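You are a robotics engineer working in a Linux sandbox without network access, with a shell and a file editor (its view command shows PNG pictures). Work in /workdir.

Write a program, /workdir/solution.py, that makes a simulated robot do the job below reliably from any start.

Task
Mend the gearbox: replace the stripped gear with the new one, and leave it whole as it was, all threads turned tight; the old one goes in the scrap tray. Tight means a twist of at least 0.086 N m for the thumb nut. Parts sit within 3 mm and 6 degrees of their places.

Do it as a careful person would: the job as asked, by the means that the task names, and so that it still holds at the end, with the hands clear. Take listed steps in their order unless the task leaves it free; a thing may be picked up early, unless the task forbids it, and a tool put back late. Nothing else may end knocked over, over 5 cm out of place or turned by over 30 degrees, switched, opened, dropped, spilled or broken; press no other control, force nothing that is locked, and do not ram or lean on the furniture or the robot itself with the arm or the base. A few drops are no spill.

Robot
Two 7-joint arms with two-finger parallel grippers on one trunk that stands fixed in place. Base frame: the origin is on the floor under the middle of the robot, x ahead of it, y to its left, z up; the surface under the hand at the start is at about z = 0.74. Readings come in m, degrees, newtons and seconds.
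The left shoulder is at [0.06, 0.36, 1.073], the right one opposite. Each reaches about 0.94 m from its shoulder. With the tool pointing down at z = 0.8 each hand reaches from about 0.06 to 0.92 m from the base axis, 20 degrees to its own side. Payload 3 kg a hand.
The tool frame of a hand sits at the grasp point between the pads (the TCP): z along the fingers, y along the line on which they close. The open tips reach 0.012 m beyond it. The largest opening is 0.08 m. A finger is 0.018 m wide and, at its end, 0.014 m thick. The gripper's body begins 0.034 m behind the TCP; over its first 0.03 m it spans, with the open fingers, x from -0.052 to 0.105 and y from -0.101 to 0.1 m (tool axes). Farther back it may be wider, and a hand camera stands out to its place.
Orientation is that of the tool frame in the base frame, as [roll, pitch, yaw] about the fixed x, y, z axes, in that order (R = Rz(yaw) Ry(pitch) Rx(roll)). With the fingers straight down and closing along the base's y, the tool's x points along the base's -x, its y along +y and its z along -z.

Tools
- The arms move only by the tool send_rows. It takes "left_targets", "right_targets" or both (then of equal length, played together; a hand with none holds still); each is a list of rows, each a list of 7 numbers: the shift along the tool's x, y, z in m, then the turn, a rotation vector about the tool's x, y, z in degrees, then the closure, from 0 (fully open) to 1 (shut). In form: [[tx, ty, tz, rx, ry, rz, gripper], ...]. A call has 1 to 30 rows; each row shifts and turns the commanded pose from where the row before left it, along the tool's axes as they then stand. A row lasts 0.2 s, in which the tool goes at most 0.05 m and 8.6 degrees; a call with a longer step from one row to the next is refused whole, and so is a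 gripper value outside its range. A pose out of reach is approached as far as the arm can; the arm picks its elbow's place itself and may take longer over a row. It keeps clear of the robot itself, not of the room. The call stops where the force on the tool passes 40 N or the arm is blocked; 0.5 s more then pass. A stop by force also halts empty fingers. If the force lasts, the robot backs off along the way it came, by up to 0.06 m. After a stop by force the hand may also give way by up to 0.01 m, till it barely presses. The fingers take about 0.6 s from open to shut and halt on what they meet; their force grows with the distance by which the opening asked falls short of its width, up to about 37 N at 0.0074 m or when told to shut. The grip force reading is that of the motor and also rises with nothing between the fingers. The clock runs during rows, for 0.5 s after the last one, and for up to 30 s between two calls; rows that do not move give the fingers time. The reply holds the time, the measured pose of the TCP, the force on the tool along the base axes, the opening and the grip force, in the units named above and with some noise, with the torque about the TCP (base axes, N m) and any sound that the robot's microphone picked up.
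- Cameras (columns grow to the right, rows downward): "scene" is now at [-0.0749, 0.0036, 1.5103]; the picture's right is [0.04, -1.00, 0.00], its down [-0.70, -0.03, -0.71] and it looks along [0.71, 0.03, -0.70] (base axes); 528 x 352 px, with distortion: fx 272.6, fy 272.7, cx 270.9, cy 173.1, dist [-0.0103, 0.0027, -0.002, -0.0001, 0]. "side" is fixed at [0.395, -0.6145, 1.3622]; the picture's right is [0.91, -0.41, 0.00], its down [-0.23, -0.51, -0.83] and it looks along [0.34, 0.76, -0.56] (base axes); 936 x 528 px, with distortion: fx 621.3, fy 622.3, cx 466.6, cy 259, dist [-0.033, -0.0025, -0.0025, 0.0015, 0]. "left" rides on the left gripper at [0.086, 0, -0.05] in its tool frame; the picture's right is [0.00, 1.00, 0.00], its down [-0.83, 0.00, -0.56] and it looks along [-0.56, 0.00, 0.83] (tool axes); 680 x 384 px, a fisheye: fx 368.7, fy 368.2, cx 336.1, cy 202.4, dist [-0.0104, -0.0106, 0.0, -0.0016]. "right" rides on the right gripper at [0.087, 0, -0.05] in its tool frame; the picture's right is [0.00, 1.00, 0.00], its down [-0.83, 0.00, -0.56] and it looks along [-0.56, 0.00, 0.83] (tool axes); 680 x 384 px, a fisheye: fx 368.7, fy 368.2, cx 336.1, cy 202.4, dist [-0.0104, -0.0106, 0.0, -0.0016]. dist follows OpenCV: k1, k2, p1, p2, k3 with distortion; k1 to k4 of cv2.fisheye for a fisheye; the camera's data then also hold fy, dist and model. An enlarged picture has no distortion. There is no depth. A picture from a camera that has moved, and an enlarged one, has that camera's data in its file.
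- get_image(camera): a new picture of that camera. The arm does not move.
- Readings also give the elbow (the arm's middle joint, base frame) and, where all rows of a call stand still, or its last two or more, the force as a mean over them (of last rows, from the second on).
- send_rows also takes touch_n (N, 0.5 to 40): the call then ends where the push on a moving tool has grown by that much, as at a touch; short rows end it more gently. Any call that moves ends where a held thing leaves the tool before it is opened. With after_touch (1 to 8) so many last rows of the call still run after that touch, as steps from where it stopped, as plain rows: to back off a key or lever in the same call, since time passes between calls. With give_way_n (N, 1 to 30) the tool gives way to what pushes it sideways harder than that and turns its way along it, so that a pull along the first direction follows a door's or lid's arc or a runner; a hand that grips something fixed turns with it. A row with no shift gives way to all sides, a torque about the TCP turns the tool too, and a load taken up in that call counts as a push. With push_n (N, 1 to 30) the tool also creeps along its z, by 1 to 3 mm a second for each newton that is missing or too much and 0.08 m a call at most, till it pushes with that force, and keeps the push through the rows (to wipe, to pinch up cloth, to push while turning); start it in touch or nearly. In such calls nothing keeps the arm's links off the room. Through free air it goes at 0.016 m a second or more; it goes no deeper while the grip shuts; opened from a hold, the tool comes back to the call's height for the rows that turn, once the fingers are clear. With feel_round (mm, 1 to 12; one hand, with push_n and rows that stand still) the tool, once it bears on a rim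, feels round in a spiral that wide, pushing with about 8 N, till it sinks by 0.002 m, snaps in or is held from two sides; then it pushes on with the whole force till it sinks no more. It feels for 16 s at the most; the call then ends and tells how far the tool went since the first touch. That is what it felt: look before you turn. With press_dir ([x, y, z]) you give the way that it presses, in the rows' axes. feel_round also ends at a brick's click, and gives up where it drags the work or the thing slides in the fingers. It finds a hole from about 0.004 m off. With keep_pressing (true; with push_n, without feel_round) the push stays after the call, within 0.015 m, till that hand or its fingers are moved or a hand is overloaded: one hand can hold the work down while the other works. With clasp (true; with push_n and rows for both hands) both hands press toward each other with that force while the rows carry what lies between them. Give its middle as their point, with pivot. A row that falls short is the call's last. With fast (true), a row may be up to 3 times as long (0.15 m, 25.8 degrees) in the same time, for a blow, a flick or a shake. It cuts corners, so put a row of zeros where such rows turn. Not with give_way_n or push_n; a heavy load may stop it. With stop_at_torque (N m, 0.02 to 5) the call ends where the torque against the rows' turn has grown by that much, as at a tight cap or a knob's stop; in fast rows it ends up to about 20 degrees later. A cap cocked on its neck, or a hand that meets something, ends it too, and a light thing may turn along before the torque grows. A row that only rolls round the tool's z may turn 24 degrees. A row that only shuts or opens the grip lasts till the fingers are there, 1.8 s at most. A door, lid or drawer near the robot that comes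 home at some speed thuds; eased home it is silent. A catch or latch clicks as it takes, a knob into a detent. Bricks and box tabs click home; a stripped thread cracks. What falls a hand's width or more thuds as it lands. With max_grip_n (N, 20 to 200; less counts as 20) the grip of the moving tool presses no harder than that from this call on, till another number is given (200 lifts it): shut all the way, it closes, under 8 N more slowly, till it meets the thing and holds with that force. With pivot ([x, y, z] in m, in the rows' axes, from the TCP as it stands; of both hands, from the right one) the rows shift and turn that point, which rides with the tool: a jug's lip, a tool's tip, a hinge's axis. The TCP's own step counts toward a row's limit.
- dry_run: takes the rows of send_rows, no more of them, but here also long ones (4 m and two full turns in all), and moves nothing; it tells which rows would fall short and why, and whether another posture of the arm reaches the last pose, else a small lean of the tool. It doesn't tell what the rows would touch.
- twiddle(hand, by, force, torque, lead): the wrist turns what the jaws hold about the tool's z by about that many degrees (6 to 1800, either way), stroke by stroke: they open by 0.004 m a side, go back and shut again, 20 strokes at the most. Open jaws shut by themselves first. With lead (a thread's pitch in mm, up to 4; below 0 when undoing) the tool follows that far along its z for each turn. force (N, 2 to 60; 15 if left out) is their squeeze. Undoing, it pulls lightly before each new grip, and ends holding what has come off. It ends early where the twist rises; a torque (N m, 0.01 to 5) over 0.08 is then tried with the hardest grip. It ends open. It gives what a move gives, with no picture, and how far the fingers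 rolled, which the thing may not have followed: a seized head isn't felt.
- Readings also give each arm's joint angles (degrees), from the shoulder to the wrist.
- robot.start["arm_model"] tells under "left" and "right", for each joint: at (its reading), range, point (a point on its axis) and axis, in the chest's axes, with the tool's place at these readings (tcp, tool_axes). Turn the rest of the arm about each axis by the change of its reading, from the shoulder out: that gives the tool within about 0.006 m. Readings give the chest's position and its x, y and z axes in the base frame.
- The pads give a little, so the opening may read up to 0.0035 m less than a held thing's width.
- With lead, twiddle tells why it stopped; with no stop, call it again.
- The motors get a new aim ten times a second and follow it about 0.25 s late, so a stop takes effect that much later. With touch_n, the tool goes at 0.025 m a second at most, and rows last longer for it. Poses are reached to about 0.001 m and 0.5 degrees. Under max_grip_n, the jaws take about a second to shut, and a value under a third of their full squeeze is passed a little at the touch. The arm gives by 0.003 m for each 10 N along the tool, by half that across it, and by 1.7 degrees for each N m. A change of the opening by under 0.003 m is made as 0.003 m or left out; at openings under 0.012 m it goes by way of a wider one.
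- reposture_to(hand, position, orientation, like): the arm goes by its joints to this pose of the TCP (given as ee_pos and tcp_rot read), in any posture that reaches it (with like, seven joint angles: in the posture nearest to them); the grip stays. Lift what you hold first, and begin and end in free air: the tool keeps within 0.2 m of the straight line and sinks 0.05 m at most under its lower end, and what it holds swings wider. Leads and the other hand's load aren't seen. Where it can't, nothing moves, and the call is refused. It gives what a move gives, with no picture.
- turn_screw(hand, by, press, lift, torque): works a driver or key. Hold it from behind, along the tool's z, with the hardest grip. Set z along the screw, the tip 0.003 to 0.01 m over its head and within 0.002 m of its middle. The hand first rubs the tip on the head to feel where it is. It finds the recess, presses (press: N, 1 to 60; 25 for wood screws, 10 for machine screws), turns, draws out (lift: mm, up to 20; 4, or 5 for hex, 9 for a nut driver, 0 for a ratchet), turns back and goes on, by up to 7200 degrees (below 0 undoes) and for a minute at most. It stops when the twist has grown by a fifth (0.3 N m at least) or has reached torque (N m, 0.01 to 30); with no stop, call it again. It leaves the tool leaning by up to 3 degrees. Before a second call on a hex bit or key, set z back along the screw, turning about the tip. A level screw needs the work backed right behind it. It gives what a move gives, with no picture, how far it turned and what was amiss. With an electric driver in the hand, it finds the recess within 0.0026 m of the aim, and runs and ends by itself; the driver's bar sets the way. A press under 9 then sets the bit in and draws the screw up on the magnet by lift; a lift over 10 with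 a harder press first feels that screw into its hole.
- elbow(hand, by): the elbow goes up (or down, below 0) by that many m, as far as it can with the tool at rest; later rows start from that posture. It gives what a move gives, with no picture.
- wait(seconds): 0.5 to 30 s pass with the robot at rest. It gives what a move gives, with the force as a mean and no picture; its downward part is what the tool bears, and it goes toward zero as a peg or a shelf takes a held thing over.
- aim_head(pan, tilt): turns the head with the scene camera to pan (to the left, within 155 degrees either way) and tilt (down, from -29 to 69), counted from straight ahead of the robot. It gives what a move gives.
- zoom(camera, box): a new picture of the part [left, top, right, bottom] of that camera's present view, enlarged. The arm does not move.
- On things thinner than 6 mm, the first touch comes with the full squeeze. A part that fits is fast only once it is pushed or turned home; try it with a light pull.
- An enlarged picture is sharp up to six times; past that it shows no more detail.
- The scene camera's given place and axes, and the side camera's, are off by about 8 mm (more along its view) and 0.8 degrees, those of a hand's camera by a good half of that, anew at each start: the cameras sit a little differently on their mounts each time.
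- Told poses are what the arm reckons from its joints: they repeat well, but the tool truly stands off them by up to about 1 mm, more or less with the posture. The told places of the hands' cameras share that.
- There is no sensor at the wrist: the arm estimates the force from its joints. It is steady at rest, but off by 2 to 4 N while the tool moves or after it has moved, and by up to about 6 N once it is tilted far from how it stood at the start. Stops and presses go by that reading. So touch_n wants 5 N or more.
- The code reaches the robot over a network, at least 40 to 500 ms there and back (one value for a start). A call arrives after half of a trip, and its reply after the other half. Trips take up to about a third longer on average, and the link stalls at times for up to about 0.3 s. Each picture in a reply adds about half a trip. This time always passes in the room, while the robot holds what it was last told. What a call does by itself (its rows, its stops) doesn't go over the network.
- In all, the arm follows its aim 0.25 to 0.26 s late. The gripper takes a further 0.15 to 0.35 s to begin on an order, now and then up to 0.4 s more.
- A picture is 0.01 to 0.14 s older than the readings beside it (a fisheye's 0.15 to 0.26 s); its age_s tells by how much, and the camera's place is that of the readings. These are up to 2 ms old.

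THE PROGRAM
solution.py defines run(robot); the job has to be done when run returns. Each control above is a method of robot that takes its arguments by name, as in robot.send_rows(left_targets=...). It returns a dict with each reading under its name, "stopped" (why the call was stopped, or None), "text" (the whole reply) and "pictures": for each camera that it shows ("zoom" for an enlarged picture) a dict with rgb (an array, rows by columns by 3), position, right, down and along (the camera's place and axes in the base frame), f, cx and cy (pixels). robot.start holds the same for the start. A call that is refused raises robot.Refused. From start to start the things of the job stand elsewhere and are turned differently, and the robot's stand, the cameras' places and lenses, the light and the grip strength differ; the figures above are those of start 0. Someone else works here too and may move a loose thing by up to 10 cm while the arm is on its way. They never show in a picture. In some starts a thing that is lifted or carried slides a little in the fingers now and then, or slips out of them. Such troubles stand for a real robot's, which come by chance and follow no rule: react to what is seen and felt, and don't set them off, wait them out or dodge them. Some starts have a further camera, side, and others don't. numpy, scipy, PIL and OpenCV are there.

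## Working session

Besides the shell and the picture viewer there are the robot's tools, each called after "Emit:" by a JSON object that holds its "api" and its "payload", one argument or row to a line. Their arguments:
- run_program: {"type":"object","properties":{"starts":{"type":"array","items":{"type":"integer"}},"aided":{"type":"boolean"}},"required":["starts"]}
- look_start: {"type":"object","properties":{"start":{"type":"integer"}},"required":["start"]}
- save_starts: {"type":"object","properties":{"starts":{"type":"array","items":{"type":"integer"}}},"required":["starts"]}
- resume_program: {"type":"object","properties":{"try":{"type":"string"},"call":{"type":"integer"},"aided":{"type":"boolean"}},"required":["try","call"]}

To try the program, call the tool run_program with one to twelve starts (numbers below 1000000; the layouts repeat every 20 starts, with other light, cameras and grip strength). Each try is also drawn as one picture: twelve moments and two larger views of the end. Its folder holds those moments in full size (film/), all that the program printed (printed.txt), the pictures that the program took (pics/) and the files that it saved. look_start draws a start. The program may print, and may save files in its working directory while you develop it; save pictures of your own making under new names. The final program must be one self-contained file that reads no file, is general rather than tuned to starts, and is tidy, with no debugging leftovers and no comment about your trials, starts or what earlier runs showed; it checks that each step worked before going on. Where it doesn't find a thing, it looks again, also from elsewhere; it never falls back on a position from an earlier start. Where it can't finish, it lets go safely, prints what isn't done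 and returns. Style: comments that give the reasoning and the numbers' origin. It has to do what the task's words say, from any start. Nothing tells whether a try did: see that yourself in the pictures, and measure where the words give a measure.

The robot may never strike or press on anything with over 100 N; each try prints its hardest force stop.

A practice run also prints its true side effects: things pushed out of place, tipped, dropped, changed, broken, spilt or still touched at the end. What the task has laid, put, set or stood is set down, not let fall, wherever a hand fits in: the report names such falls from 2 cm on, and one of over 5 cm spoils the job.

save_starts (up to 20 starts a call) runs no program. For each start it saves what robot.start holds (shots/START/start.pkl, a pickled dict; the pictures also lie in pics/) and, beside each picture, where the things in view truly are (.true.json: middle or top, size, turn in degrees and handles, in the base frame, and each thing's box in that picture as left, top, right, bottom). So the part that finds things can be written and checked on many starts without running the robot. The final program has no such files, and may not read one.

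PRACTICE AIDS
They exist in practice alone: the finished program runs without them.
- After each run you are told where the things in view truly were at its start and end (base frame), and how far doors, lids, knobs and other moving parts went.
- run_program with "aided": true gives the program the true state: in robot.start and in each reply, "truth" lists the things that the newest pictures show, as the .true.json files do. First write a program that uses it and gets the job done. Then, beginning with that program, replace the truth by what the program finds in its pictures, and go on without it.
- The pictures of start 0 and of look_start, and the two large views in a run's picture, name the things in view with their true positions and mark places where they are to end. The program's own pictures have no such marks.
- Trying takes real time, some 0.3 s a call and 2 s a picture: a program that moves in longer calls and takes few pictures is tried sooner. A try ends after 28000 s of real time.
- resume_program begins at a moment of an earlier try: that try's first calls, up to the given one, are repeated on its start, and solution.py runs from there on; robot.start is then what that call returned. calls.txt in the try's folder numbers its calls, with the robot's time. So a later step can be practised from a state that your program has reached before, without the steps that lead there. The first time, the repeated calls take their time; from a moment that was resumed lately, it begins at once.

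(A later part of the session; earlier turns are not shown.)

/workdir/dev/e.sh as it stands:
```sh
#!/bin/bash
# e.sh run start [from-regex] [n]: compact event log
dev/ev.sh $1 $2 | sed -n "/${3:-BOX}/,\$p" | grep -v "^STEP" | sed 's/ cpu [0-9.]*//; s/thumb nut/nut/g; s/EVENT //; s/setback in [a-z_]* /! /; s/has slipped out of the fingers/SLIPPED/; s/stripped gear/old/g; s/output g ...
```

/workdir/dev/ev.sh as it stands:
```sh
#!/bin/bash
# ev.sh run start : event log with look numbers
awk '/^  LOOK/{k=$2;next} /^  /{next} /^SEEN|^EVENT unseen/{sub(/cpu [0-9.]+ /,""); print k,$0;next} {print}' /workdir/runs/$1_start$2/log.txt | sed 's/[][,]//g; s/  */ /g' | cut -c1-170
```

Emit:
{"api": "run_program", "payload": {
  "starts": [80,81,82,83,84,85,86,87,95,97,98,99],
  "aided": true
}}

```text
start 80: the program ran to its end; ended at 1034 s after 407 calls; force stops 0; side effects: none; picture: runs/026_start80/film.png
truly, at the start (base frame, m): new gear middle [0.648, 0.153, 0.754], turned 41.0 degrees; gearbox cover middle [0.692, 0.004, 0.829], turned -90.0 degrees; thumb nut middle [0.692, 0.057, 0.852], turned -90.0 degrees; thumb nut middle [0.692, -0.049, 0.852], turned -90.0 degrees; scrap tray top [0.644, -0.179, 0.744], turned 100.0 degrees; scrap tray middle [0.644, -0.179, 0.751], turned -80.0 degrees; inner ring middle [0.68, -0.306, 0.753], turned -90.0 degrees; rear rim half middle [0.68, -0.399, 0.773], turned -90.0 degrees
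truly, at the end (base frame, m): new gear middle [0.692, 0.013, 0.819], turned 31.0 degrees; gearbox cover middle [0.691, 0.004, 0.829], turned -90.0 degrees; thumb nut middle [0.692, 0.057, 0.852], turned 151.0 degrees; thumb nut middle [0.692, -0.049, 0.852], turned -35.0 degrees; stripped gear middle [0.642, -0.178, 0.758], turned -90.0 degrees; scrap tray top [0.644, -0.179, 0.744], turned 100.0 degrees; spot lamp middle [0.592, 0.59, 0.765], turned -90.0 degrees; spot lamp middle [0.592, 0.54, 0.765], turned -90.0 degrees
Setback: the thumb nut has slipped out of the fingers.
Setback: the thumb nut has slipped out of the fingers.
Setback: the cover has slipped out of the fingers.
Setback: the spacer has slipped out of the fingers.
Setback: the spacer has slipped out of the fingers.
The gearbox is mended.

start 81: the program ran to its end; ended at 1513 s after 605 calls; force stops 0; side effects: none; picture: runs/026_start81/film.png
truly, at the start (base frame, m): new gear middle [0.526, 0.13, 0.754], turned 110.0 degrees; gearbox cover middle [0.592, -0.096, 0.829], turned -90.0 degrees; thumb nut middle [0.592, -0.043, 0.852], turned -90.0 degrees; thumb nut middle [0.592, -0.149, 0.852], turned -90.0 degrees; scrap tray top [0.627, -0.259, 0.744], turned 92.0 degrees; inner ring middle [0.58, -0.406, 0.753], turned -90.0 degrees; rear rim half middle [0.58, -0.499, 0.773], turned -90.0 degrees; scrap tray middle [0.627, -0.259, 0.751], turned -88.0 degrees; model jerry can middle [0.559, 0.394, 0.772], turned -90.0 degrees; crawler tyre middle [0.71, -0.451, 0.76], turned -90.0 degrees; spot lamp middle [0.492, 0.39, 0.765], turned -90.0 degrees; spot lamp middle [0.492, 0.44, 0.765], turned -90.0 degrees; cooler lid middle [0.637, 0.415, 0.755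], turned -90.0 degrees; model jerry can middle [0.559, 0.462, 0.772], turned -90.0 degrees
truly, at the end (base frame, m): new gear middle [0.592, -0.087, 0.819], turned 161.0 degrees; gearbox cover middle [0.591, -0.097, 0.829], turned -90.0 degrees; thumb nut middle [0.592, -0.043, 0.852], turned 163.0 degrees; thumb nut middle [0.592, -0.149, 0.852], turned -160.0 degrees; stripped gear middle [0.627, -0.258, 0.758], turned -90.0 degrees; scrap tray top [0.627, -0.259, 0.744], turned 92.0 degrees; spot lamp middle [0.492, 0.49, 0.765], turned -90.0 degrees; model jerry can middle [0.559, 0.53, 0.772], turned -90.0 degrees; spot lamp middle [0.492, 0.44, 0.765], turned -90.0 degrees; model jerry can middle [0.559, 0.462, 0.772], turned -90.0 degrees
Setback: the thumb nut has slipped out of the fingers.
Setback: the thumb nut has slipped out of the fingers.
Setback: the cover has slipped out of the fingers.
Setback: the spacer has slipped out of the fingers.
Setback: the output gear has slipped out of the fingers.
Setback: the new gear has slipped out of the fingers.
Setback: the spacer has slipped out of the fingers.
The gearbox is mended.

start 82: the program ran to its end; ended at 1410 s after 633 calls; force stops 1, the hardest at 51 N; side effects: none; picture: runs/026_start82/film.png
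truly, at the start (base frame, m): new gear middle [0.628, 0.126, 0.754], turned 131.0 degrees; gearbox cover middle [0.592, -0.046, 0.829], turned -90.0 degrees; thumb nut middle [0.592, 0.007, 0.852], turned -90.0 degrees; thumb nut middle [0.592, -0.099, 0.852], turned -90.0 degrees; scrap tray top [0.598, -0.222, 0.744], turned 74.0 degrees; model jerry can middle [0.559, 0.444, 0.772], turned -90.0 degrees; spot lamp middle [0.492, 0.44, 0.765], turned -90.0 degrees; inner ring middle [0.58, -0.356, 0.753], turned -90.0 degrees; scrap tray middle [0.598, -0.222, 0.751], turned -106.0 degrees; rear rim half middle [0.58, -0.449, 0.773], turned -90.0 degrees; cooler lid middle [0.637, 0.465, 0.755], turned -90.0 degrees; spot lamp middle [0.492, 0.49, 0.765], turned -90.0 degrees; model jerry can middle [0.559, 0.512, 0.772], turned -90.0 degrees; crawler tyre middle [0.71, -0.401, 0.76], turned -90.0 degrees; model fire extinguisher middle [0.719, 0.475, 0.772], turned -90.0 degrees
truly, at the end (base frame, m): new gear middle [0.592, -0.037, 0.819], turned 143.0 degrees; gearbox cover middle [0.593, -0.045, 0.829], turned -90.0 degrees; thumb nut middle [0.592, 0.007, 0.852], turned -141.0 degrees; thumb nut middle [0.592, -0.099, 0.852], turned 73.0 degrees; stripped gear middle [0.597, -0.221, 0.758], turned -90.0 degrees; scrap tray top [0.598, -0.222, 0.744], turned 74.0 degrees; spot lamp middle [0.492, 0.54, 0.765], turned -90.0 degrees; spot lamp middle [0.492, 0.49, 0.765], turned -90.0 degrees; model jerry can middle [0.559, 0.58, 0.772], turned -90.0 degrees; spot lamp middle [0.492, 0.44, 0.765], turned -90.0 degrees; model jerry can middle [0.559, 0.512, 0.772], turned -90.0 degrees
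Setback: the thumb nut has slipped out of the fingers.
Setback: the right arm was stopped: stopped in row 2 (right hand): the force on the tool passed its limit at 51 N (the readings are from after the stop); the commanded pose is now the measured one.
Setback: the thumb nut has slipped out of the fingers.
Setback: the output gear has slipped out of the fingers.
Setback: the output gear has slipped out of the fingers.
Setback: the cover has slipped out of the fingers.
The gearbox is mended.

start 83: the program ran to its end; ended at 1314 s after 550 calls; force stops 0; side effects: none; picture: runs/026_start83/film.png
truly, at the start (base frame, m): new gear middle [0.465, 0.129, 0.754], turned 35.0 degrees; gearbox cover middle [0.592, 0.004, 0.829], turned -90.0 degrees; thumb nut middle [0.592, 0.057, 0.852], turned -90.0 degrees; thumb nut middle [0.592, -0.049, 0.852], turned -90.0 degrees; scrap tray top [0.592, -0.185, 0.744], turned 17.0 degrees; inner ring middle [0.58, -0.306, 0.753], turned -90.0 degrees; scrap tray middle [0.592, -0.185, 0.751], turned -163.0 degrees; crawler tyre middle [0.71, -0.351, 0.76], turned -90.0 degrees; rear rim half middle [0.58, -0.399, 0.773], turned -90.0 degrees; front rim half middle [0.71, -0.491, 0.75], turned -90.0 degrees
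truly, at the end (base frame, m): new gear middle [0.592, 0.013, 0.819], turned 13.0 degrees; gearbox cover middle [0.592, 0.005, 0.829], turned -90.0 degrees; thumb nut middle [0.592, 0.057, 0.852], turned -136.0 degrees; thumb nut middle [0.592, -0.049, 0.852], turned -144.0 degrees; stripped gear middle [0.593, -0.184, 0.758], turned -90.0 degrees; scrap tray top [0.592, -0.185, 0.744], turned 17.0 degrees; spot lamp middle [0.492, 0.59, 0.765], turned -90.0 degrees; spot lamp middle [0.492, 0.54, 0.765], turned -90.0 degrees; spot lamp middle [0.492, 0.49, 0.765], turned -90.0 degrees; model jerry can middle [0.559, 0.63, 0.772], turned -90.0 degrees; model jerry can middle [0.559, 0.562, 0.772], turned -90.0 degrees; model jerry can middle [0.559, 0.494, 0.772], turned -90.0 degrees
Setback: the thumb nut has slipped out of the fingers.
Setback: the output gear has slipped out of the fingers.
Setback: the spacer has slipped out of the fingers.
Setback: the cover has slipped out of the fingers.
Setback: the thumb nut has slipped out of the fingers.
The gearbox is mended.

start 84: the program ran to its end; ended at 938 s after 372 calls; force stops 0; side effects: none; picture: runs/026_start84/film.png
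truly, at the start (base frame, m): new gear middle [0.689, 0.104, 0.754], turned -144.0 degrees; gearbox cover middle [0.592, 0.054, 0.829], turned -90.0 degrees; thumb nut middle [0.592, 0.107, 0.852], turned -90.0 degrees; thumb nut middle [0.592, 0.001, 0.852], turned -90.0 degrees; scrap tray top [0.622, -0.145, 0.744], turned -27.0 degrees; inner ring middle [0.58, -0.256, 0.753], turned -90.0 degrees; rear rim half middle [0.58, -0.349, 0.773], turned -90.0 degrees; scrap tray middle [0.622, -0.145, 0.751], turned 153.0 degrees; crawler tyre middle [0.71, -0.301, 0.76], turned -90.0 degrees; front rim half middle [0.71, -0.441, 0.75], turned -90.0 degrees; model jerry can middle [0.559, 0.544, 0.772], turned -90.0 degrees; spot lamp middle [0.492, 0.54, 0.765], turned -90.0 degrees
truly, at the end (base frame, m): new gear middle [0.592, 0.063, 0.819], turned -107.0 degrees; gearbox cover middle [0.591, 0.054, 0.829], turned -90.0 degrees; thumb nut middle [0.592, 0.107, 0.852], turned -41.0 degrees; thumb nut middle [0.592, 0.001, 0.852], turned -110.0 degrees; stripped gear middle [0.62, -0.147, 0.758], turned -90.0 degrees; scrap tray top [0.622, -0.145, 0.744], turned -27.0 degrees; spot lamp middle [0.492, 0.64, 0.765], turned -90.0 degrees; spot lamp middle [0.492, 0.59, 0.765], turned -90.0 degrees; spot lamp middle [0.492, 0.54, 0.765], turned -90.0 degrees; model jerry can middle [0.559, 0.68, 0.772], turned -90.0 degrees; model jerry can middle [0.559, 0.612, 0.772], turned -90.0 degrees; model jerry can middle [0.559, 0.544, 0.772], turned -90.0 degrees
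Setback: the cover has slipped out of the fingers.
Setback: the fingers did not get the thumb nut free.
The gearbox is mended.

start 85: the program ran to its end; ended at 881 s after 416 calls; force stops 9, the hardest at 40 N; side effects: gb worn was dropped, not set down; picture: runs/026_start85/film.png
truly, at the start (base frame, m): new gear middle [0.666, 0.059, 0.754], turned 112.0 degrees; gearbox cover middle [0.592, 0.054, 0.829], turned -90.0 degrees; thumb nut middle [0.592, 0.107, 0.852], turned -90.0 degrees; thumb nut middle [0.592, 0.001, 0.852], turned -90.0 degrees; scrap tray top [0.621, -0.103, 0.744], turned 19.0 degrees; inner ring middle [0.58, -0.256, 0.753], turned -90.0 degrees; scrap tray middle [0.621, -0.103, 0.751], turned -161.0 degrees; rear rim half middle [0.58, -0.349, 0.773], turned -90.0 degrees; crawler tyre middle [0.71, -0.301, 0.76], turned -90.0 degrees; gearbox leaflet middle [0.821, 0.143, 0.873], turned -93.0 degrees; front rim half middle [0.71, -0.441, 0.75], turned -90.0 degrees
truly, at the end (base frame, m): new gear middle [0.666, 0.059, 0.754], turned 112.0 degrees; output gear middle [0.487, -0.123, 0.748], turned -90.0 degrees; brass spacer middle [0.455, -0.062, 0.745], turned -90.0 degrees; gearbox cover middle [0.423, 0.195, 0.757], turned 65.0 degrees; thumb nut middle [0.441, 0.054, 0.746], turned 1.0 degrees; thumb nut middle [0.441, -0.007, 0.746], turned 0.0 degrees; stripped gear middle [0.703, 0.029, 0.753], turned -160.0 degrees; scrap tray top [0.601, -0.149, 0.744], turned 13.0 degrees; spot lamp middle [0.492, 0.64, 0.765], turned -90.0 degrees; spot lamp middle [0.492, 0.59, 0.765], turned -90.0 degrees; spot lamp middle [0.492, 0.54, 0.765], turned -90.0 degrees; model jerry can middle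 [0.559, 0.68, 0.772], turned -90.0 degrees; model jerry can middle [0.559, 0.612, 0.772], turned -90.0 degrees; model jerry can middle [0.559, 0.544, 0.772], turned -90.0 degrees
Setback: the cover has slipped out of the fingers.
Setback: the stripped gear has slipped out of the fingers.
Setback: the stripped gear had to be pulled clear first.
Setback: the stripped gear had to be pulled clear first.
Setback: the stripped gear had to be pulled clear first.
Setback: the stripped gear had to be pulled clear first.
Setback: the stripped gear had to be pulled clear first.
Setback: the stripped gear had to be pulled clear first.
Setback: the stripped gear had to be pulled clear first.
Setback: the stripped gear had to be pulled clear first.
Setback: the stripped gear had to be pulled clear first.
Setback: the stripped gear had to be pulled clear first.
Setback: the stripped gear had to be pulled clear first.
Stopped: gave up on the stripped gear. Not done: scrap the stripped gear, put on the new gear, put on the output gear, put on the spacer, put on the cover, put on the thumb nut, put on the thumb nut, check on the stripped gear

start 86: the program ran to its end; ended at 932 s after 411 calls; force stops 0; side effects: none; picture: runs/026_start86/film.png
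truly, at the start (base frame, m): new gear middle [0.672, 0.094, 0.754], turned 15.0 degrees; gearbox cover middle [0.592, 0.004, 0.829], turned -90.0 degrees; thumb nut middle [0.592, 0.057, 0.852], turned -90.0 degrees; thumb nut middle [0.592, -0.049, 0.852], turned -90.0 degrees; scrap tray top [0.646, -0.195, 0.744], turned 64.0 degrees; inner ring middle [0.58, -0.306, 0.753], turned -90.0 degrees; scrap tray middle [0.646, -0.195, 0.751], turned -116.0 degrees; rear rim half middle [0.58, -0.399, 0.773], turned -90.0 degrees; crawler tyre middle [0.71, -0.351, 0.76], turned -90.0 degrees; model jerry can middle [0.559, 0.494, 0.772], turned -90.0 degrees; spot lamp middle [0.492, 0.49, 0.765], turned -90.0 degrees
truly, at the end (base frame, m): new gear middle [0.592, 0.013, 0.819], turned 47.0 degrees; gearbox cover middle [0.592, 0.005, 0.829], turned 90.0 degrees; thumb nut middle [0.592, 0.057, 0.852], turned -45.0 degrees; thumb nut middle [0.592, -0.049, 0.852], turned 42.0 degrees; stripped gear middle [0.646, -0.193, 0.758], turned -90.0 degrees; scrap tray top [0.646, -0.195, 0.744], turned 64.0 degrees; spot lamp middle [0.492, 0.59, 0.765], turned -90.0 degrees; spot lamp middle [0.492, 0.54, 0.765], turned -90.0 degrees; spot lamp middle [0.492, 0.49, 0.765], turned -90.0 degrees; model jerry can middle [0.559, 0.63, 0.772], turned -90.0 degrees; model jerry can middle [0.559, 0.562, 0.772], turned -90.0 degrees; model jerry can middle [0.559, 0.494, 0.772], turned -90.0 degrees
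Setback: the cover has slipped out of the fingers.
Setback: the output gear has slipped out of the fingers.
Setback: the new gear has slipped out of the fingers.
The gearbox is mended.

start 87: the program ran to its end; ended at 1118 s after 416 calls; force stops 0; side effects: none; picture: runs/026_start87/film.png
truly, at the start (base frame, m): new gear middle [0.395, 0.009, 0.754], turned -170.0 degrees; gearbox cover middle [0.592, -0.046, 0.829], turned -90.0 degrees; thumb nut middle [0.592, 0.007, 0.852], turned -90.0 degrees; thumb nut middle [0.592, -0.099, 0.852], turned -90.0 degrees; scrap tray top [0.635, -0.208, 0.744], turned -88.0 degrees; inner ring middle [0.58, -0.356, 0.753], turned -90.0 degrees; rear rim half middle [0.58, -0.449, 0.773], turned -90.0 degrees; crawler tyre middle [0.71, -0.401, 0.76], turned -90.0 degrees; gearbox leaflet middle [0.891, -0.086, 0.873], turned -84.0 degrees; scrap tray middle [0.635, -0.208, 0.751], turned 92.0 degrees; model jerry can middle [0.559, 0.444, 0.772], turned -90.0 degrees; cooler lid middle [0.637, 0.465, 0.755], turned -90.0 degrees; model fire extinguisher middle [0.719, 0.475, 0.772], turned -90.0 degrees; spot lamp middle [0.492, 0.44, 0.765], turned -90.0 degrees; front rim half middle [0.71, -0.541, 0.75], turned -90.0 degrees
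truly, at the end (base frame, m): new gear middle [0.592, -0.037, 0.819], turned 173.0 degrees; gearbox cover middle [0.593, -0.046, 0.829], turned -90.0 degrees; thumb nut middle [0.592, 0.007, 0.852], turned 1.0 degrees; thumb nut middle [0.592, -0.099, 0.852], turned 1.0 degrees; stripped gear middle [0.635, -0.207, 0.758], turned -90.0 degrees; scrap tray top [0.635, -0.208, 0.744], turned -88.0 degrees; spot lamp middle [0.492, 0.54, 0.765], turned -90.0 degrees; spot lamp middle [0.492, 0.49, 0.765], turned -90.0 degrees; model jerry can middle [0.559, 0.58, 0.772], turned -90.0 degrees; spot lamp middle [0.492, 0.44, 0.765], turned -90.0 degrees; model jerry can middle [0.559, 0.512, 0.772], turned -90.0 degrees
Setback: the output gear has slipped out of the fingers.
Setback: the fingers did not get the output gear free.
Setback: the output gear has slipped out of the fingers.
Setback: the cover has slipped out of the fingers.
The gearbox is mended.

start 95: the program ran to its end; ended at 1323 s after 500 calls; force stops 0; side effects: none; picture: runs/026_start95/film.png
truly, at the start (base frame, m): new gear middle [0.609, 0.263, 0.754], turned 108.0 degrees; gearbox cover middle [0.642, 0.054, 0.829], turned -90.0 degrees; thumb nut middle [0.642, 0.107, 0.852], turned -90.0 degrees; thumb nut middle [0.642, 0.001, 0.852], turned -90.0 degrees; scrap tray top [0.671, -0.135, 0.744], turned 106.0 degrees; inner ring middle [0.63, -0.256, 0.753], turned -90.0 degrees; scrap tray middle [0.671, -0.135, 0.751], turned -74.0 degrees; rear rim half middle [0.63, -0.349, 0.773], turned -90.0 degrees; crawler tyre middle [0.76, -0.301, 0.76], turned -90.0 degrees; spot lamp middle [0.542, 0.54, 0.765], turned -90.0 degrees; model jerry can middle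 [0.609, 0.544, 0.772], turned -90.0 degrees
truly, at the end (base frame, m): new gear middle [0.642, 0.063, 0.819], turned 71.0 degrees; gearbox cover middle [0.643, 0.054, 0.829], turned -90.0 degrees; thumb nut middle [0.642, 0.107, 0.852], turned 112.0 degrees; thumb nut middle [0.642, 0.001, 0.852], turned -90.0 degrees; stripped gear middle [0.672, -0.133, 0.758], turned -90.0 degrees; scrap tray top [0.671, -0.135, 0.744], turned 106.0 degrees; spot lamp middle [0.542, 0.64, 0.765], turned -90.0 degrees; spot lamp middle [0.542, 0.59, 0.765], turned -90.0 degrees; spot lamp middle [0.542, 0.54, 0.765], turned -90.0 degrees; model jerry can middle [0.609, 0.68, 0.772], turned -90.0 degrees; model jerry can middle [0.609, 0.612, 0.772], turned -90.0 degrees
Setback: the thumb nut has slipped out of the fingers.
Setback: the new gear has slipped out of the fingers.
Setback: the output gear has slipped out of the fingers.
Setback: the spacer has slipped out of the fingers.
Setback: the thumb nut has slipped out of the fingers.
The gearbox is mended.

start 97: the program ran to its end; ended at 1805 s after 681 calls; force stops 0; side effects: none; picture: runs/026_start97/film.png
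truly, at the start (base frame, m): new gear middle [0.64, 0.202, 0.754], turned -25.0 degrees; gearbox cover middle [0.642, 0.054, 0.829], turned -90.0 degrees; thumb nut middle [0.642, 0.107, 0.852], turned -90.0 degrees; thumb nut middle [0.642, 0.001, 0.852], turned -90.0 degrees; scrap tray top [0.681, -0.15, 0.744], turned 78.0 degrees; inner ring middle [0.63, -0.256, 0.753], turned -90.0 degrees; scrap tray middle [0.681, -0.15, 0.751], turned -102.0 degrees; rear rim half middle [0.63, -0.349, 0.773], turned -90.0 degrees; crawler tyre middle [0.76, -0.301, 0.76], turned -90.0 degrees; spot lamp middle [0.542, 0.54, 0.765], turned -90.0 degrees; model jerry can middle [0.609, 0.544, 0.772], turned -90.0 degrees; spot lamp middle [0.542, 0.59, 0.765], turned -90.0 degrees; cooler lid middle [0.687, 0.565, 0.755], turned -90.0 degrees; model jerry can middle [0.609, 0.612, 0.772], turned -90.0 degrees; spot lamp middle [0.542, 0.64, 0.765], turned -90.0 degrees; front rim half middle [0.76, -0.441, 0.75], turned -90.0 degrees
truly, at the end (base frame, m): new gear middle [0.642, 0.063, 0.819], turned 90.0 degrees; gearbox cover middle [0.643, 0.055, 0.829], turned 90.0 degrees; thumb nut middle [0.642, 0.107, 0.852], turned -25.0 degrees; thumb nut middle [0.642, 0.001, 0.852], turned -36.0 degrees; stripped gear middle [0.682, -0.149, 0.758], turned -90.0 degrees; scrap tray top [0.681, -0.15, 0.744], turned 78.0 degrees; spot lamp middle [0.542, 0.64, 0.765], turned -90.0 degrees; spot lamp middle [0.542, 0.59, 0.765], turned -90.0 degrees; spot lamp middle [0.542, 0.54, 0.765], turned -90.0 degrees; model jerry can middle [0.609, 0.68, 0.772], turned -90.0 degrees; model jerry can middle [0.609, 0.612, 0.772], turned -90.0 degrees; model jerry can middle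 [0.609, 0.544, 0.772], turned -90.0 degrees
Setback: the output gear has slipped out of the fingers.
Setback: the new gear has slipped out of the fingers.
Setback: the output gear has slipped out of the fingers.
Setback: the spacer has slipped out of the fingers.
Setback: the cover has slipped out of the fingers.
Setback: the cover had to be pulled clear first.
Setback: the cover had to be pulled clear first.
Setback: the thumb nut has slipped out of the fingers.
The gearbox is mended.

start 98: the program ran to its end; ended at 988 s after 392 calls; force stops 0; side effects: none; picture: runs/026_start98/film.png
truly, at the start (base frame, m): new gear middle [0.702, 0.193, 0.754], turned 137.0 degrees; gearbox cover middle [0.742, 0.004, 0.829], turned -90.0 degrees; thumb nut middle [0.742, 0.057, 0.852], turned -90.0 degrees; thumb nut middle [0.742, -0.049, 0.852], turned -90.0 degrees; scrap tray top [0.629, -0.136, 0.744], turned 96.0 degrees; scrap tray middle [0.629, -0.136, 0.751], turned -84.0 degrees; inner ring middle [0.73, -0.306, 0.753], turned -90.0 degrees; spot lamp middle [0.642, 0.49, 0.765], turned -90.0 degrees; rear rim half middle [0.73, -0.399, 0.773], turned -90.0 degrees; spot lamp middle [0.642, 0.54, 0.765], turned -90.0 degrees; model jerry can middle [0.709, 0.494, 0.772], turned -90.0 degrees
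truly, at the end (base frame, m): new gear middle [0.742, 0.013, 0.819], turned 122.0 degrees; gearbox cover middle [0.742, 0.005, 0.829], turned 90.0 degrees; thumb nut middle [0.742, 0.057, 0.852], turned -145.0 degrees; thumb nut middle [0.742, -0.049, 0.852], turned 4.0 degrees; stripped gear middle [0.629, -0.137, 0.758], turned -66.0 degrees; scrap tray top [0.629, -0.136, 0.744], turned 96.0 degrees
Setback: the cover has slipped out of the fingers.
Setback: the output gear has slipped out of the fingers.
Setback: the stripped gear has slipped out of the fingers.
The gearbox is mended.

start 99: the program ran to its end; ended at 1145 s after 431 calls; force stops 0; side effects: none; picture: runs/026_start99/film.png
truly, at the start (base frame, m): new gear middle [0.555, 0.288, 0.754], turned -160.0 degrees; gearbox cover middle [0.592, 0.054, 0.829], turned -90.0 degrees; thumb nut middle [0.592, 0.107, 0.852], turned -90.0 degrees; thumb nut middle [0.592, 0.001, 0.852], turned -90.0 degrees; scrap tray top [0.64, -0.127, 0.744], turned -33.0 degrees; inner ring middle [0.58, -0.256, 0.753], turned -90.0 degrees; model jerry can middle [0.559, 0.544, 0.772], turned -90.0 degrees; spot lamp middle [0.492, 0.54, 0.765], turned -90.0 degrees; scrap tray middle [0.64, -0.127, 0.751], turned 147.0 degrees; crawler tyre middle [0.71, -0.301, 0.76], turned -90.0 degrees; rear rim half middle [0.58, -0.349, 0.773], turned -90.0 degrees; cooler lid middle [0.637, 0.565, 0.755], turned -90.0 degrees; spot lamp middle [0.492, 0.59, 0.765], turned -90.0 degrees; model jerry can middle [0.559, 0.612, 0.772], turned -90.0 degrees; model fire extinguisher middle [0.719, 0.575, 0.772], turned -90.0 degrees
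truly, at the end (base frame, m): new gear middle [0.592, 0.063, 0.819], turned -178.0 degrees; gearbox cover middle [0.592, 0.054, 0.829], turned -90.0 degrees; thumb nut middle [0.592, 0.107, 0.852], turned 157.0 degrees; thumb nut middle [0.592, 0.001, 0.852], turned -36.0 degrees; stripped gear middle [0.641, -0.129, 0.758], turned -90.0 degrees; scrap tray top [0.64, -0.127, 0.744], turned -33.0 degrees; spot lamp middle [0.492, 0.64, 0.765], turned -90.0 degrees; spot lamp middle [0.492, 0.59, 0.765], turned -90.0 degrees; spot lamp middle [0.492, 0.54, 0.765], turned -90.0 degrees; model jerry can middle [0.559, 0.68, 0.772], turned -90.0 degrees; model jerry can middle [0.559, 0.612, 0.772], turned -90.0 degrees; model jerry can middle [0.559, 0.544, 0.772], turned -90.0 degrees
Setback: the thumb nut has slipped out of the fingers.
Setback: the output gear has slipped out of the fingers.
Setback: the cover has slipped out of the fingers.
Setback: the thumb nut has slipped out of the fingers.
The gearbox is mended.
```

```bash
cd /workdir && dev/e.sh 026 85 "slip stripped" 24; echo ---; dev/e.sh 026 82 BOX 12; echo ---; dev/e.sh 026 84 "slip cover" 10; echo ---; dev/e.sh 026 87 "slip output" 10
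```

```text
STRESS slip old out d 0.038
! the old SLIPPED
k016 unseen old left at 626 -104 0.74 T 0.696 0.012 0.753 y178 t124
k018 unseen old left at 586 -108 0.74 
k020 old left 696 11.1 753 h62 t124 s0.69 T 0.696 0.012 0.753 y178 t124
GRIP old yaw -209 lean 20 at 689 7 758 play 0.008 release 20 room -8.8
DRAG 0.7005 0.0931 0.7749
! the old had to be pulled clear first
k022 old left 703 28.2 753 h-84 t121 s0.68 T 0.703 0.029 0.753 y-160 t121
GRIP old yaw -177 lean 30 at 699 36 758 release 30 room -6.1
DRAG 0.6831 -0.0448 0.8003
! the old had to be pulled clear first
k024 old left 703 27.8 754 h-88 t121 s0.69 T 0.703 0.029 0.753 y-160 t121
GRIP old yaw -177 lean 30 at 699 35 759 release 30 room -5.6
DRAG 0.6829 -0.0436 0.802 
! the old had to be pulled clear first
k026 old left 703 28.1 753 h-88 t121 s0.69 T 0.703 0.029 0.753 y-160 t121
GRIP old yaw -177 lean 30 at 699 36 758 release 30 room -6.0
DRAG 0.6832 -0.0441 0.8016
! the old had to be pulled clear first
k028 old left 703 28.2 754 h-84 t121 s0.67 T 0.703 0.029 0.753 y-160 t121
GRIP old yaw -177 lean 30 at 699 36 759 release 30 room -5.7
DRAG 0.6815 -0.0446 0.8002
! the old had to be pulled clear first
---
BOX 592 -45.1 852 h-90 t0 s0.00 table 0.7413 head -0.012 -0.009 0 tray 0.60325634 -0.22607951 0.748 leaflet 793 -52.2 74
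k006 new right 627 126 755 h0 t0 s0.73 T 0.628 0.126 0.754 y131 t0
k007 nut right 591 8.2 853 h0 t0 s0.88 T 0.592 0.007 0.852 y-90 t0
STRESS slip nut out d 0.017
! the nut SLIPPED
k008 unseen nut right at 442 -54 0.741 T 0.583 0.002 0.855 y112 t90
k010 unseen nut right at 703 -95 0.741 T 0.592 -0.099 0.852 y-90 t0
k012 unseen nut right at 507 64 0.741 T 0.583 0.002 0.855 y112 t90
k013 unseen nut right at 525 -89 0.741 T 0.592 -0.099 0.852 y-90 t0
k014 unseen nut right at 592 -75 0.826 T 0.592 -0.099 0.852 y-90 t0
k016 nut right 582 2.9 856 h-157 t90 s0.74 T 0.583 0.002 0.855 y112 t90
GRIP nut yaw 125 lean 20 at 579 6 862 release 20 room 3.7
---
STRESS slip cover out d 0.000
! the cover SLIPPED
k013 cover left 590 54.8 829 h-89 t0 s0.83 T 0.592 0.055 0.829 y-90 t0
k014 spacer left 591 33.3 837 h0 t0 s0.92 T 0.592 0.033 0.837 y-90 t0
k015 spacer left 590 32.5 837 h0 t0 s0.92 T 0.592 0.033 0.837 y-90 t0
k016 out left 591 32.6 824 h0 t0 s0.75 T 0.592 0.033 0.823 y-90 t0
k017 old left 591 62.6 819 h0 t0 s0.69 T 0.592 0.063 0.819 y-90 t0
k018 old left 619 -147 758 h0 t0 s0.67 T 0.62 -0.147 0.758 y-90 t0
k019 new left 688 102 754 h0 t0 s0.72 T 0.689 0.104 0.754 y-144 t0
GRIP new yaw -127 lean 0 at 688 103 770 release 0 room 10.9
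---
STRESS slip out out d 0.041
! the out SLIPPED
k014 unseen out right at 464 -179 0.74 T 0.454 -0.092 0.751 y54 t144
k016 out right 454 -92.3 752 h-52 t144 s0.80 T 0.454 -0.092 0.751 y54 t144
k017 old right 592 -37.0 819 h0 t0 s0.68 T 0.592 -0.037 0.819 y-90 t0
k018 old right 635 -207 758 h0 t0 s0.70 T 0.635 -0.207 0.758 y-90 t0
k019 new right 395 8.6 754 h0 t0 s0.74 T 0.395 0.009 0.754 y-170 t0
GRIP new yaw 108 lean 0 at 395 9 769 release 0 room 31.4
FELT new 0.1
k020 out right 454 -92.3 751 h-52 t144 s0.80 T 0.454 -0.092 0.751 y54 t144
```

```bash
cd /workdir && grep -n "51 N" -B7 -A4 runs/026_start82/log.txt | cut -c1-230; echo; grep -n "did not get" -B9 runs/026_start84/log.txt | cut -c1-210; echo; grep -n "did not get" -B9 runs/026_start87/log.txt | cut -c1-210; python dev/lk.py 0.08 400 2 026_start85:22:stripped 2>&1 | tail -1
```

```text
145-SEEN thumb nut right at [592. -15.] 0.826 [582.6, 2.9, 856.2] h-157 t90 s0.74 cpu 4.9 TRUE [0.583, 0.002, 0.855] y112 tilt 90
146-GRIP thumb nut yaw 125 lean 20 at [579.   6. 862.] play 0.021 slant 0 release 20 room 3.7 cpu 3.9
147-  #115 send r 3  t 223.8 [0.5796, 0.0056, 0.9124] [180.0, -20.0, -55.2] F [0.3, -1.1, -0.3] op 0.041 J [28, 28, 12, 105, -32, 54, -65]  
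148-  #116 send r 1 {'touch_n': 12} t 224.6 [0.5795, 0.0055, 0.9122] [-180.0, -20.0, -55.1] F [0.3, -1.2, -0.1] op 0.041 J [28, 28, 12, 105, -32, 54, -65]  
149-  #117 send r 13 {'touch_n': 6} t 227.8 [0.5796, 0.0057, 0.8615] [-180.0, -20.0, -55.1] F [0.4, -2.5, 1.1] op 0.041 J [29, 33, 11, 105, -35, 50, -62]  
150-  #118 send r 1 {'max_grip_n': 30} t 233.4 [0.5844, 0.0088, 0.862] [-179.8, -19.9, -54.9] F [17.4, 9.0, -5.8] op 0.0161 J [29, 33, 11, 104, -35, 50, -62]  
151-  #119 send r 3 {'touch_n': 15} t 234.5 [0.5844, 0.0088, 0.862] [-179.8, -19.8, -55.0] F [21.4, 13.3, -18.2] op 0.0162 J [29, 33, 11, 104, -35, 50, -62]  
152:  #120 send r 2  t 235.4 [0.583, 0.0083, 0.8643] [-179.9, -19.5, -54.8] F [1.2, -1.7, 0.0] op 0.0262 J [29, 33, 11, 104, -34, 50, -63] STOP stopped in row 2 (right hand): the force on the tool passed its limit at 51 N (the rea
153:EVENT setback in take_off the right arm was stopped: stopped in row 2 (right hand): the force on the tool passed its limit at 51 N (the readings are from after the stop); the commanded pose is now the measured one
154-  #122 send r 2  t 238.9 [0.5832, 0.0081, 0.9101] [-179.8, -19.8, -55.0] F [0.8, -0.8, 0.0] op 0.0115 J [28, 28, 12, 104, -32, 54, -65]  
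155-  #123 send r 14  t 242.4 [0.3943, -0.0632, 0.7908] [-179.9, -20.2, -49.0] F [0.8, -1.2, 0.7] op 0.0115 J [31, 20, 12, 141, -53, 31, -40]  
156-  #124 send r 11 {'touch_n': 6} t 244.7 [0.3952, -0.063, 0.766] [180.0, -20.1, -49.0] F [-0.3, 0.1, 0.6] op 0.0115 J [32, 24, 10, 139, -57, 29, -36] STOP stopped in row 8 (right hand): the force on the tool changed by as much 
157-  #125 send r 4 {'touch_n': 6} t 245.7 [0.3951, -0.0631, 0.766] [180.0, -20.1, -49.0] F [-0.5, -1.2, 2.0] op 0.0115 J [32, 24, 10, 139, -57, 30, -36] STOP stopped in row 2 (right hand): the force on the tool changed by as much

370-  LOOK k024
371-SEEN thumb nut left at [439. 114.] 0.741 [438.3, 115.9, 746.7] h0 t0 s0.91 cpu 0.8 TRUE [0.439, 0.116, 0.746] y45 tilt 0
372-GRIP thumb nut yaw -93 lean 0 at [438. 116. 755.] play 0.021 slant 0 release 0 room 22.8 cpu 0.0
373-  #299 send l 13  t 729.2 [0.4383, 0.1161, 0.9109] [-180.0, 0.0, 86.7] F [-1.6, 0.2, -0.6] op 0.0399 J [-15, -1, 48, 147, 1, 34, -62]  
374-  #300 send l 27 {'touch_n': 12} t 735.3 [0.4384, 0.1158, 0.8048] [180.0, 0.0, 86.9] F [-1.0, 0.0, -0.1] op 0.0399 J [-4, 20, 32, 145, -30, 21, -38]  
375-  #301 send l 13 {'touch_n': 6} t 738.6 [0.4384, 0.1164, 0.7553] [180.0, 0.0, 86.9] F [0.3, 0.5, -0.6] op 0.0399 J [4, 28, 22, 142, -40, 16, -31]  
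376-  #302 send l 1 {'max_grip_n': 30} t 740.5 [0.4383, 0.1163, 0.755] [180.0, 0.0, 86.9] F [0.4, 0.8, -0.8] op 0.0 J [4, 28, 22, 142, -40, 16, -31]  
377-  #303 send l 1  t 741.9 [0.4383, 0.1163, 0.755] [180.0, 0.0, 86.9] F [0.3, 0.7, -0.6] op 0.0399 J [4, 28, 22, 142, -40, 16, -31]  
378-  #304 send l 2  t 743.0 [0.4382, 0.1168, 0.8049] [180.0, 0.0, 86.9] F [-1.3, 1.8, -1.7] op 0.0399 J [-4, 20, 32, 145, -30, 21, -38]  
379:EVENT setback in put_on the fingers did not get the thumb nut free

252-  LOOK k020
253-SEEN output gear right at [455. -92.] 0.74 [454.9, -92.3, 751.9] h-52 t144 s0.80 cpu 6.2 TRUE [0.454, -0.092, 0.751] y54 tilt 144
254-GRIP output gear yaw 124 lean -28 at [451. -87. 756.] play 0.021 slant 0 release 53 room 6.4 cpu 1.0
255-  #201 send r 11  t 497.2 [0.4498, -0.0875, 0.9102] [179.9, 28.0, -56.1] F [-0.3, -2.1, 0.3] op 0.0631 J [-4, 7, 32, 138, 36, 45, -124]  
256-  #202 send r 27 {'touch_n': 12} t 503.4 [0.4504, -0.0874, 0.8058] [179.9, 28.0, -55.9] F [-0.1, -1.4, 1.7] op 0.0631 J [-4, 24, 32, 138, 32, 29, -127]  
257-  #203 send r 13 {'touch_n': 6} t 506.6 [0.4504, -0.0875, 0.7669] [179.8, 28.0, -56.0] F [-1.6, -2.0, 1.0] op 0.0629 J [-3, 31, 31, 136, 30, 25, -128] STOP stopped in row 12 (right hand): the force on the t
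258-  #204 send r 3 {'touch_n': 6} t 507.9 [0.4505, -0.0876, 0.7669] [179.8, 28.0, -56.0] F [-0.8, -2.6, 0.8] op 0.0631 J [-3, 31, 31, 136, 30, 25, -128] STOP stopped in row 2 (right hand): the force on the too
259-  #205 send r 1  t 508.9 [0.4505, -0.0875, 0.7669] [179.8, 28.0, -56.0] F [-0.7, -2.4, 0.6] op 0.0629 J [-3, 31, 31, 136, 30, 25, -128]  
260-  #206 send r 1  t 510.0 [0.4507, -0.0879, 0.8052] [179.9, 27.9, -56.0] F [-1.2, -2.3, 0.1] op 0.0631 J [-5, 25, 33, 138, 31, 29, -126]  
261:EVENT setback in put_on the fingers did not get the output gear free
```

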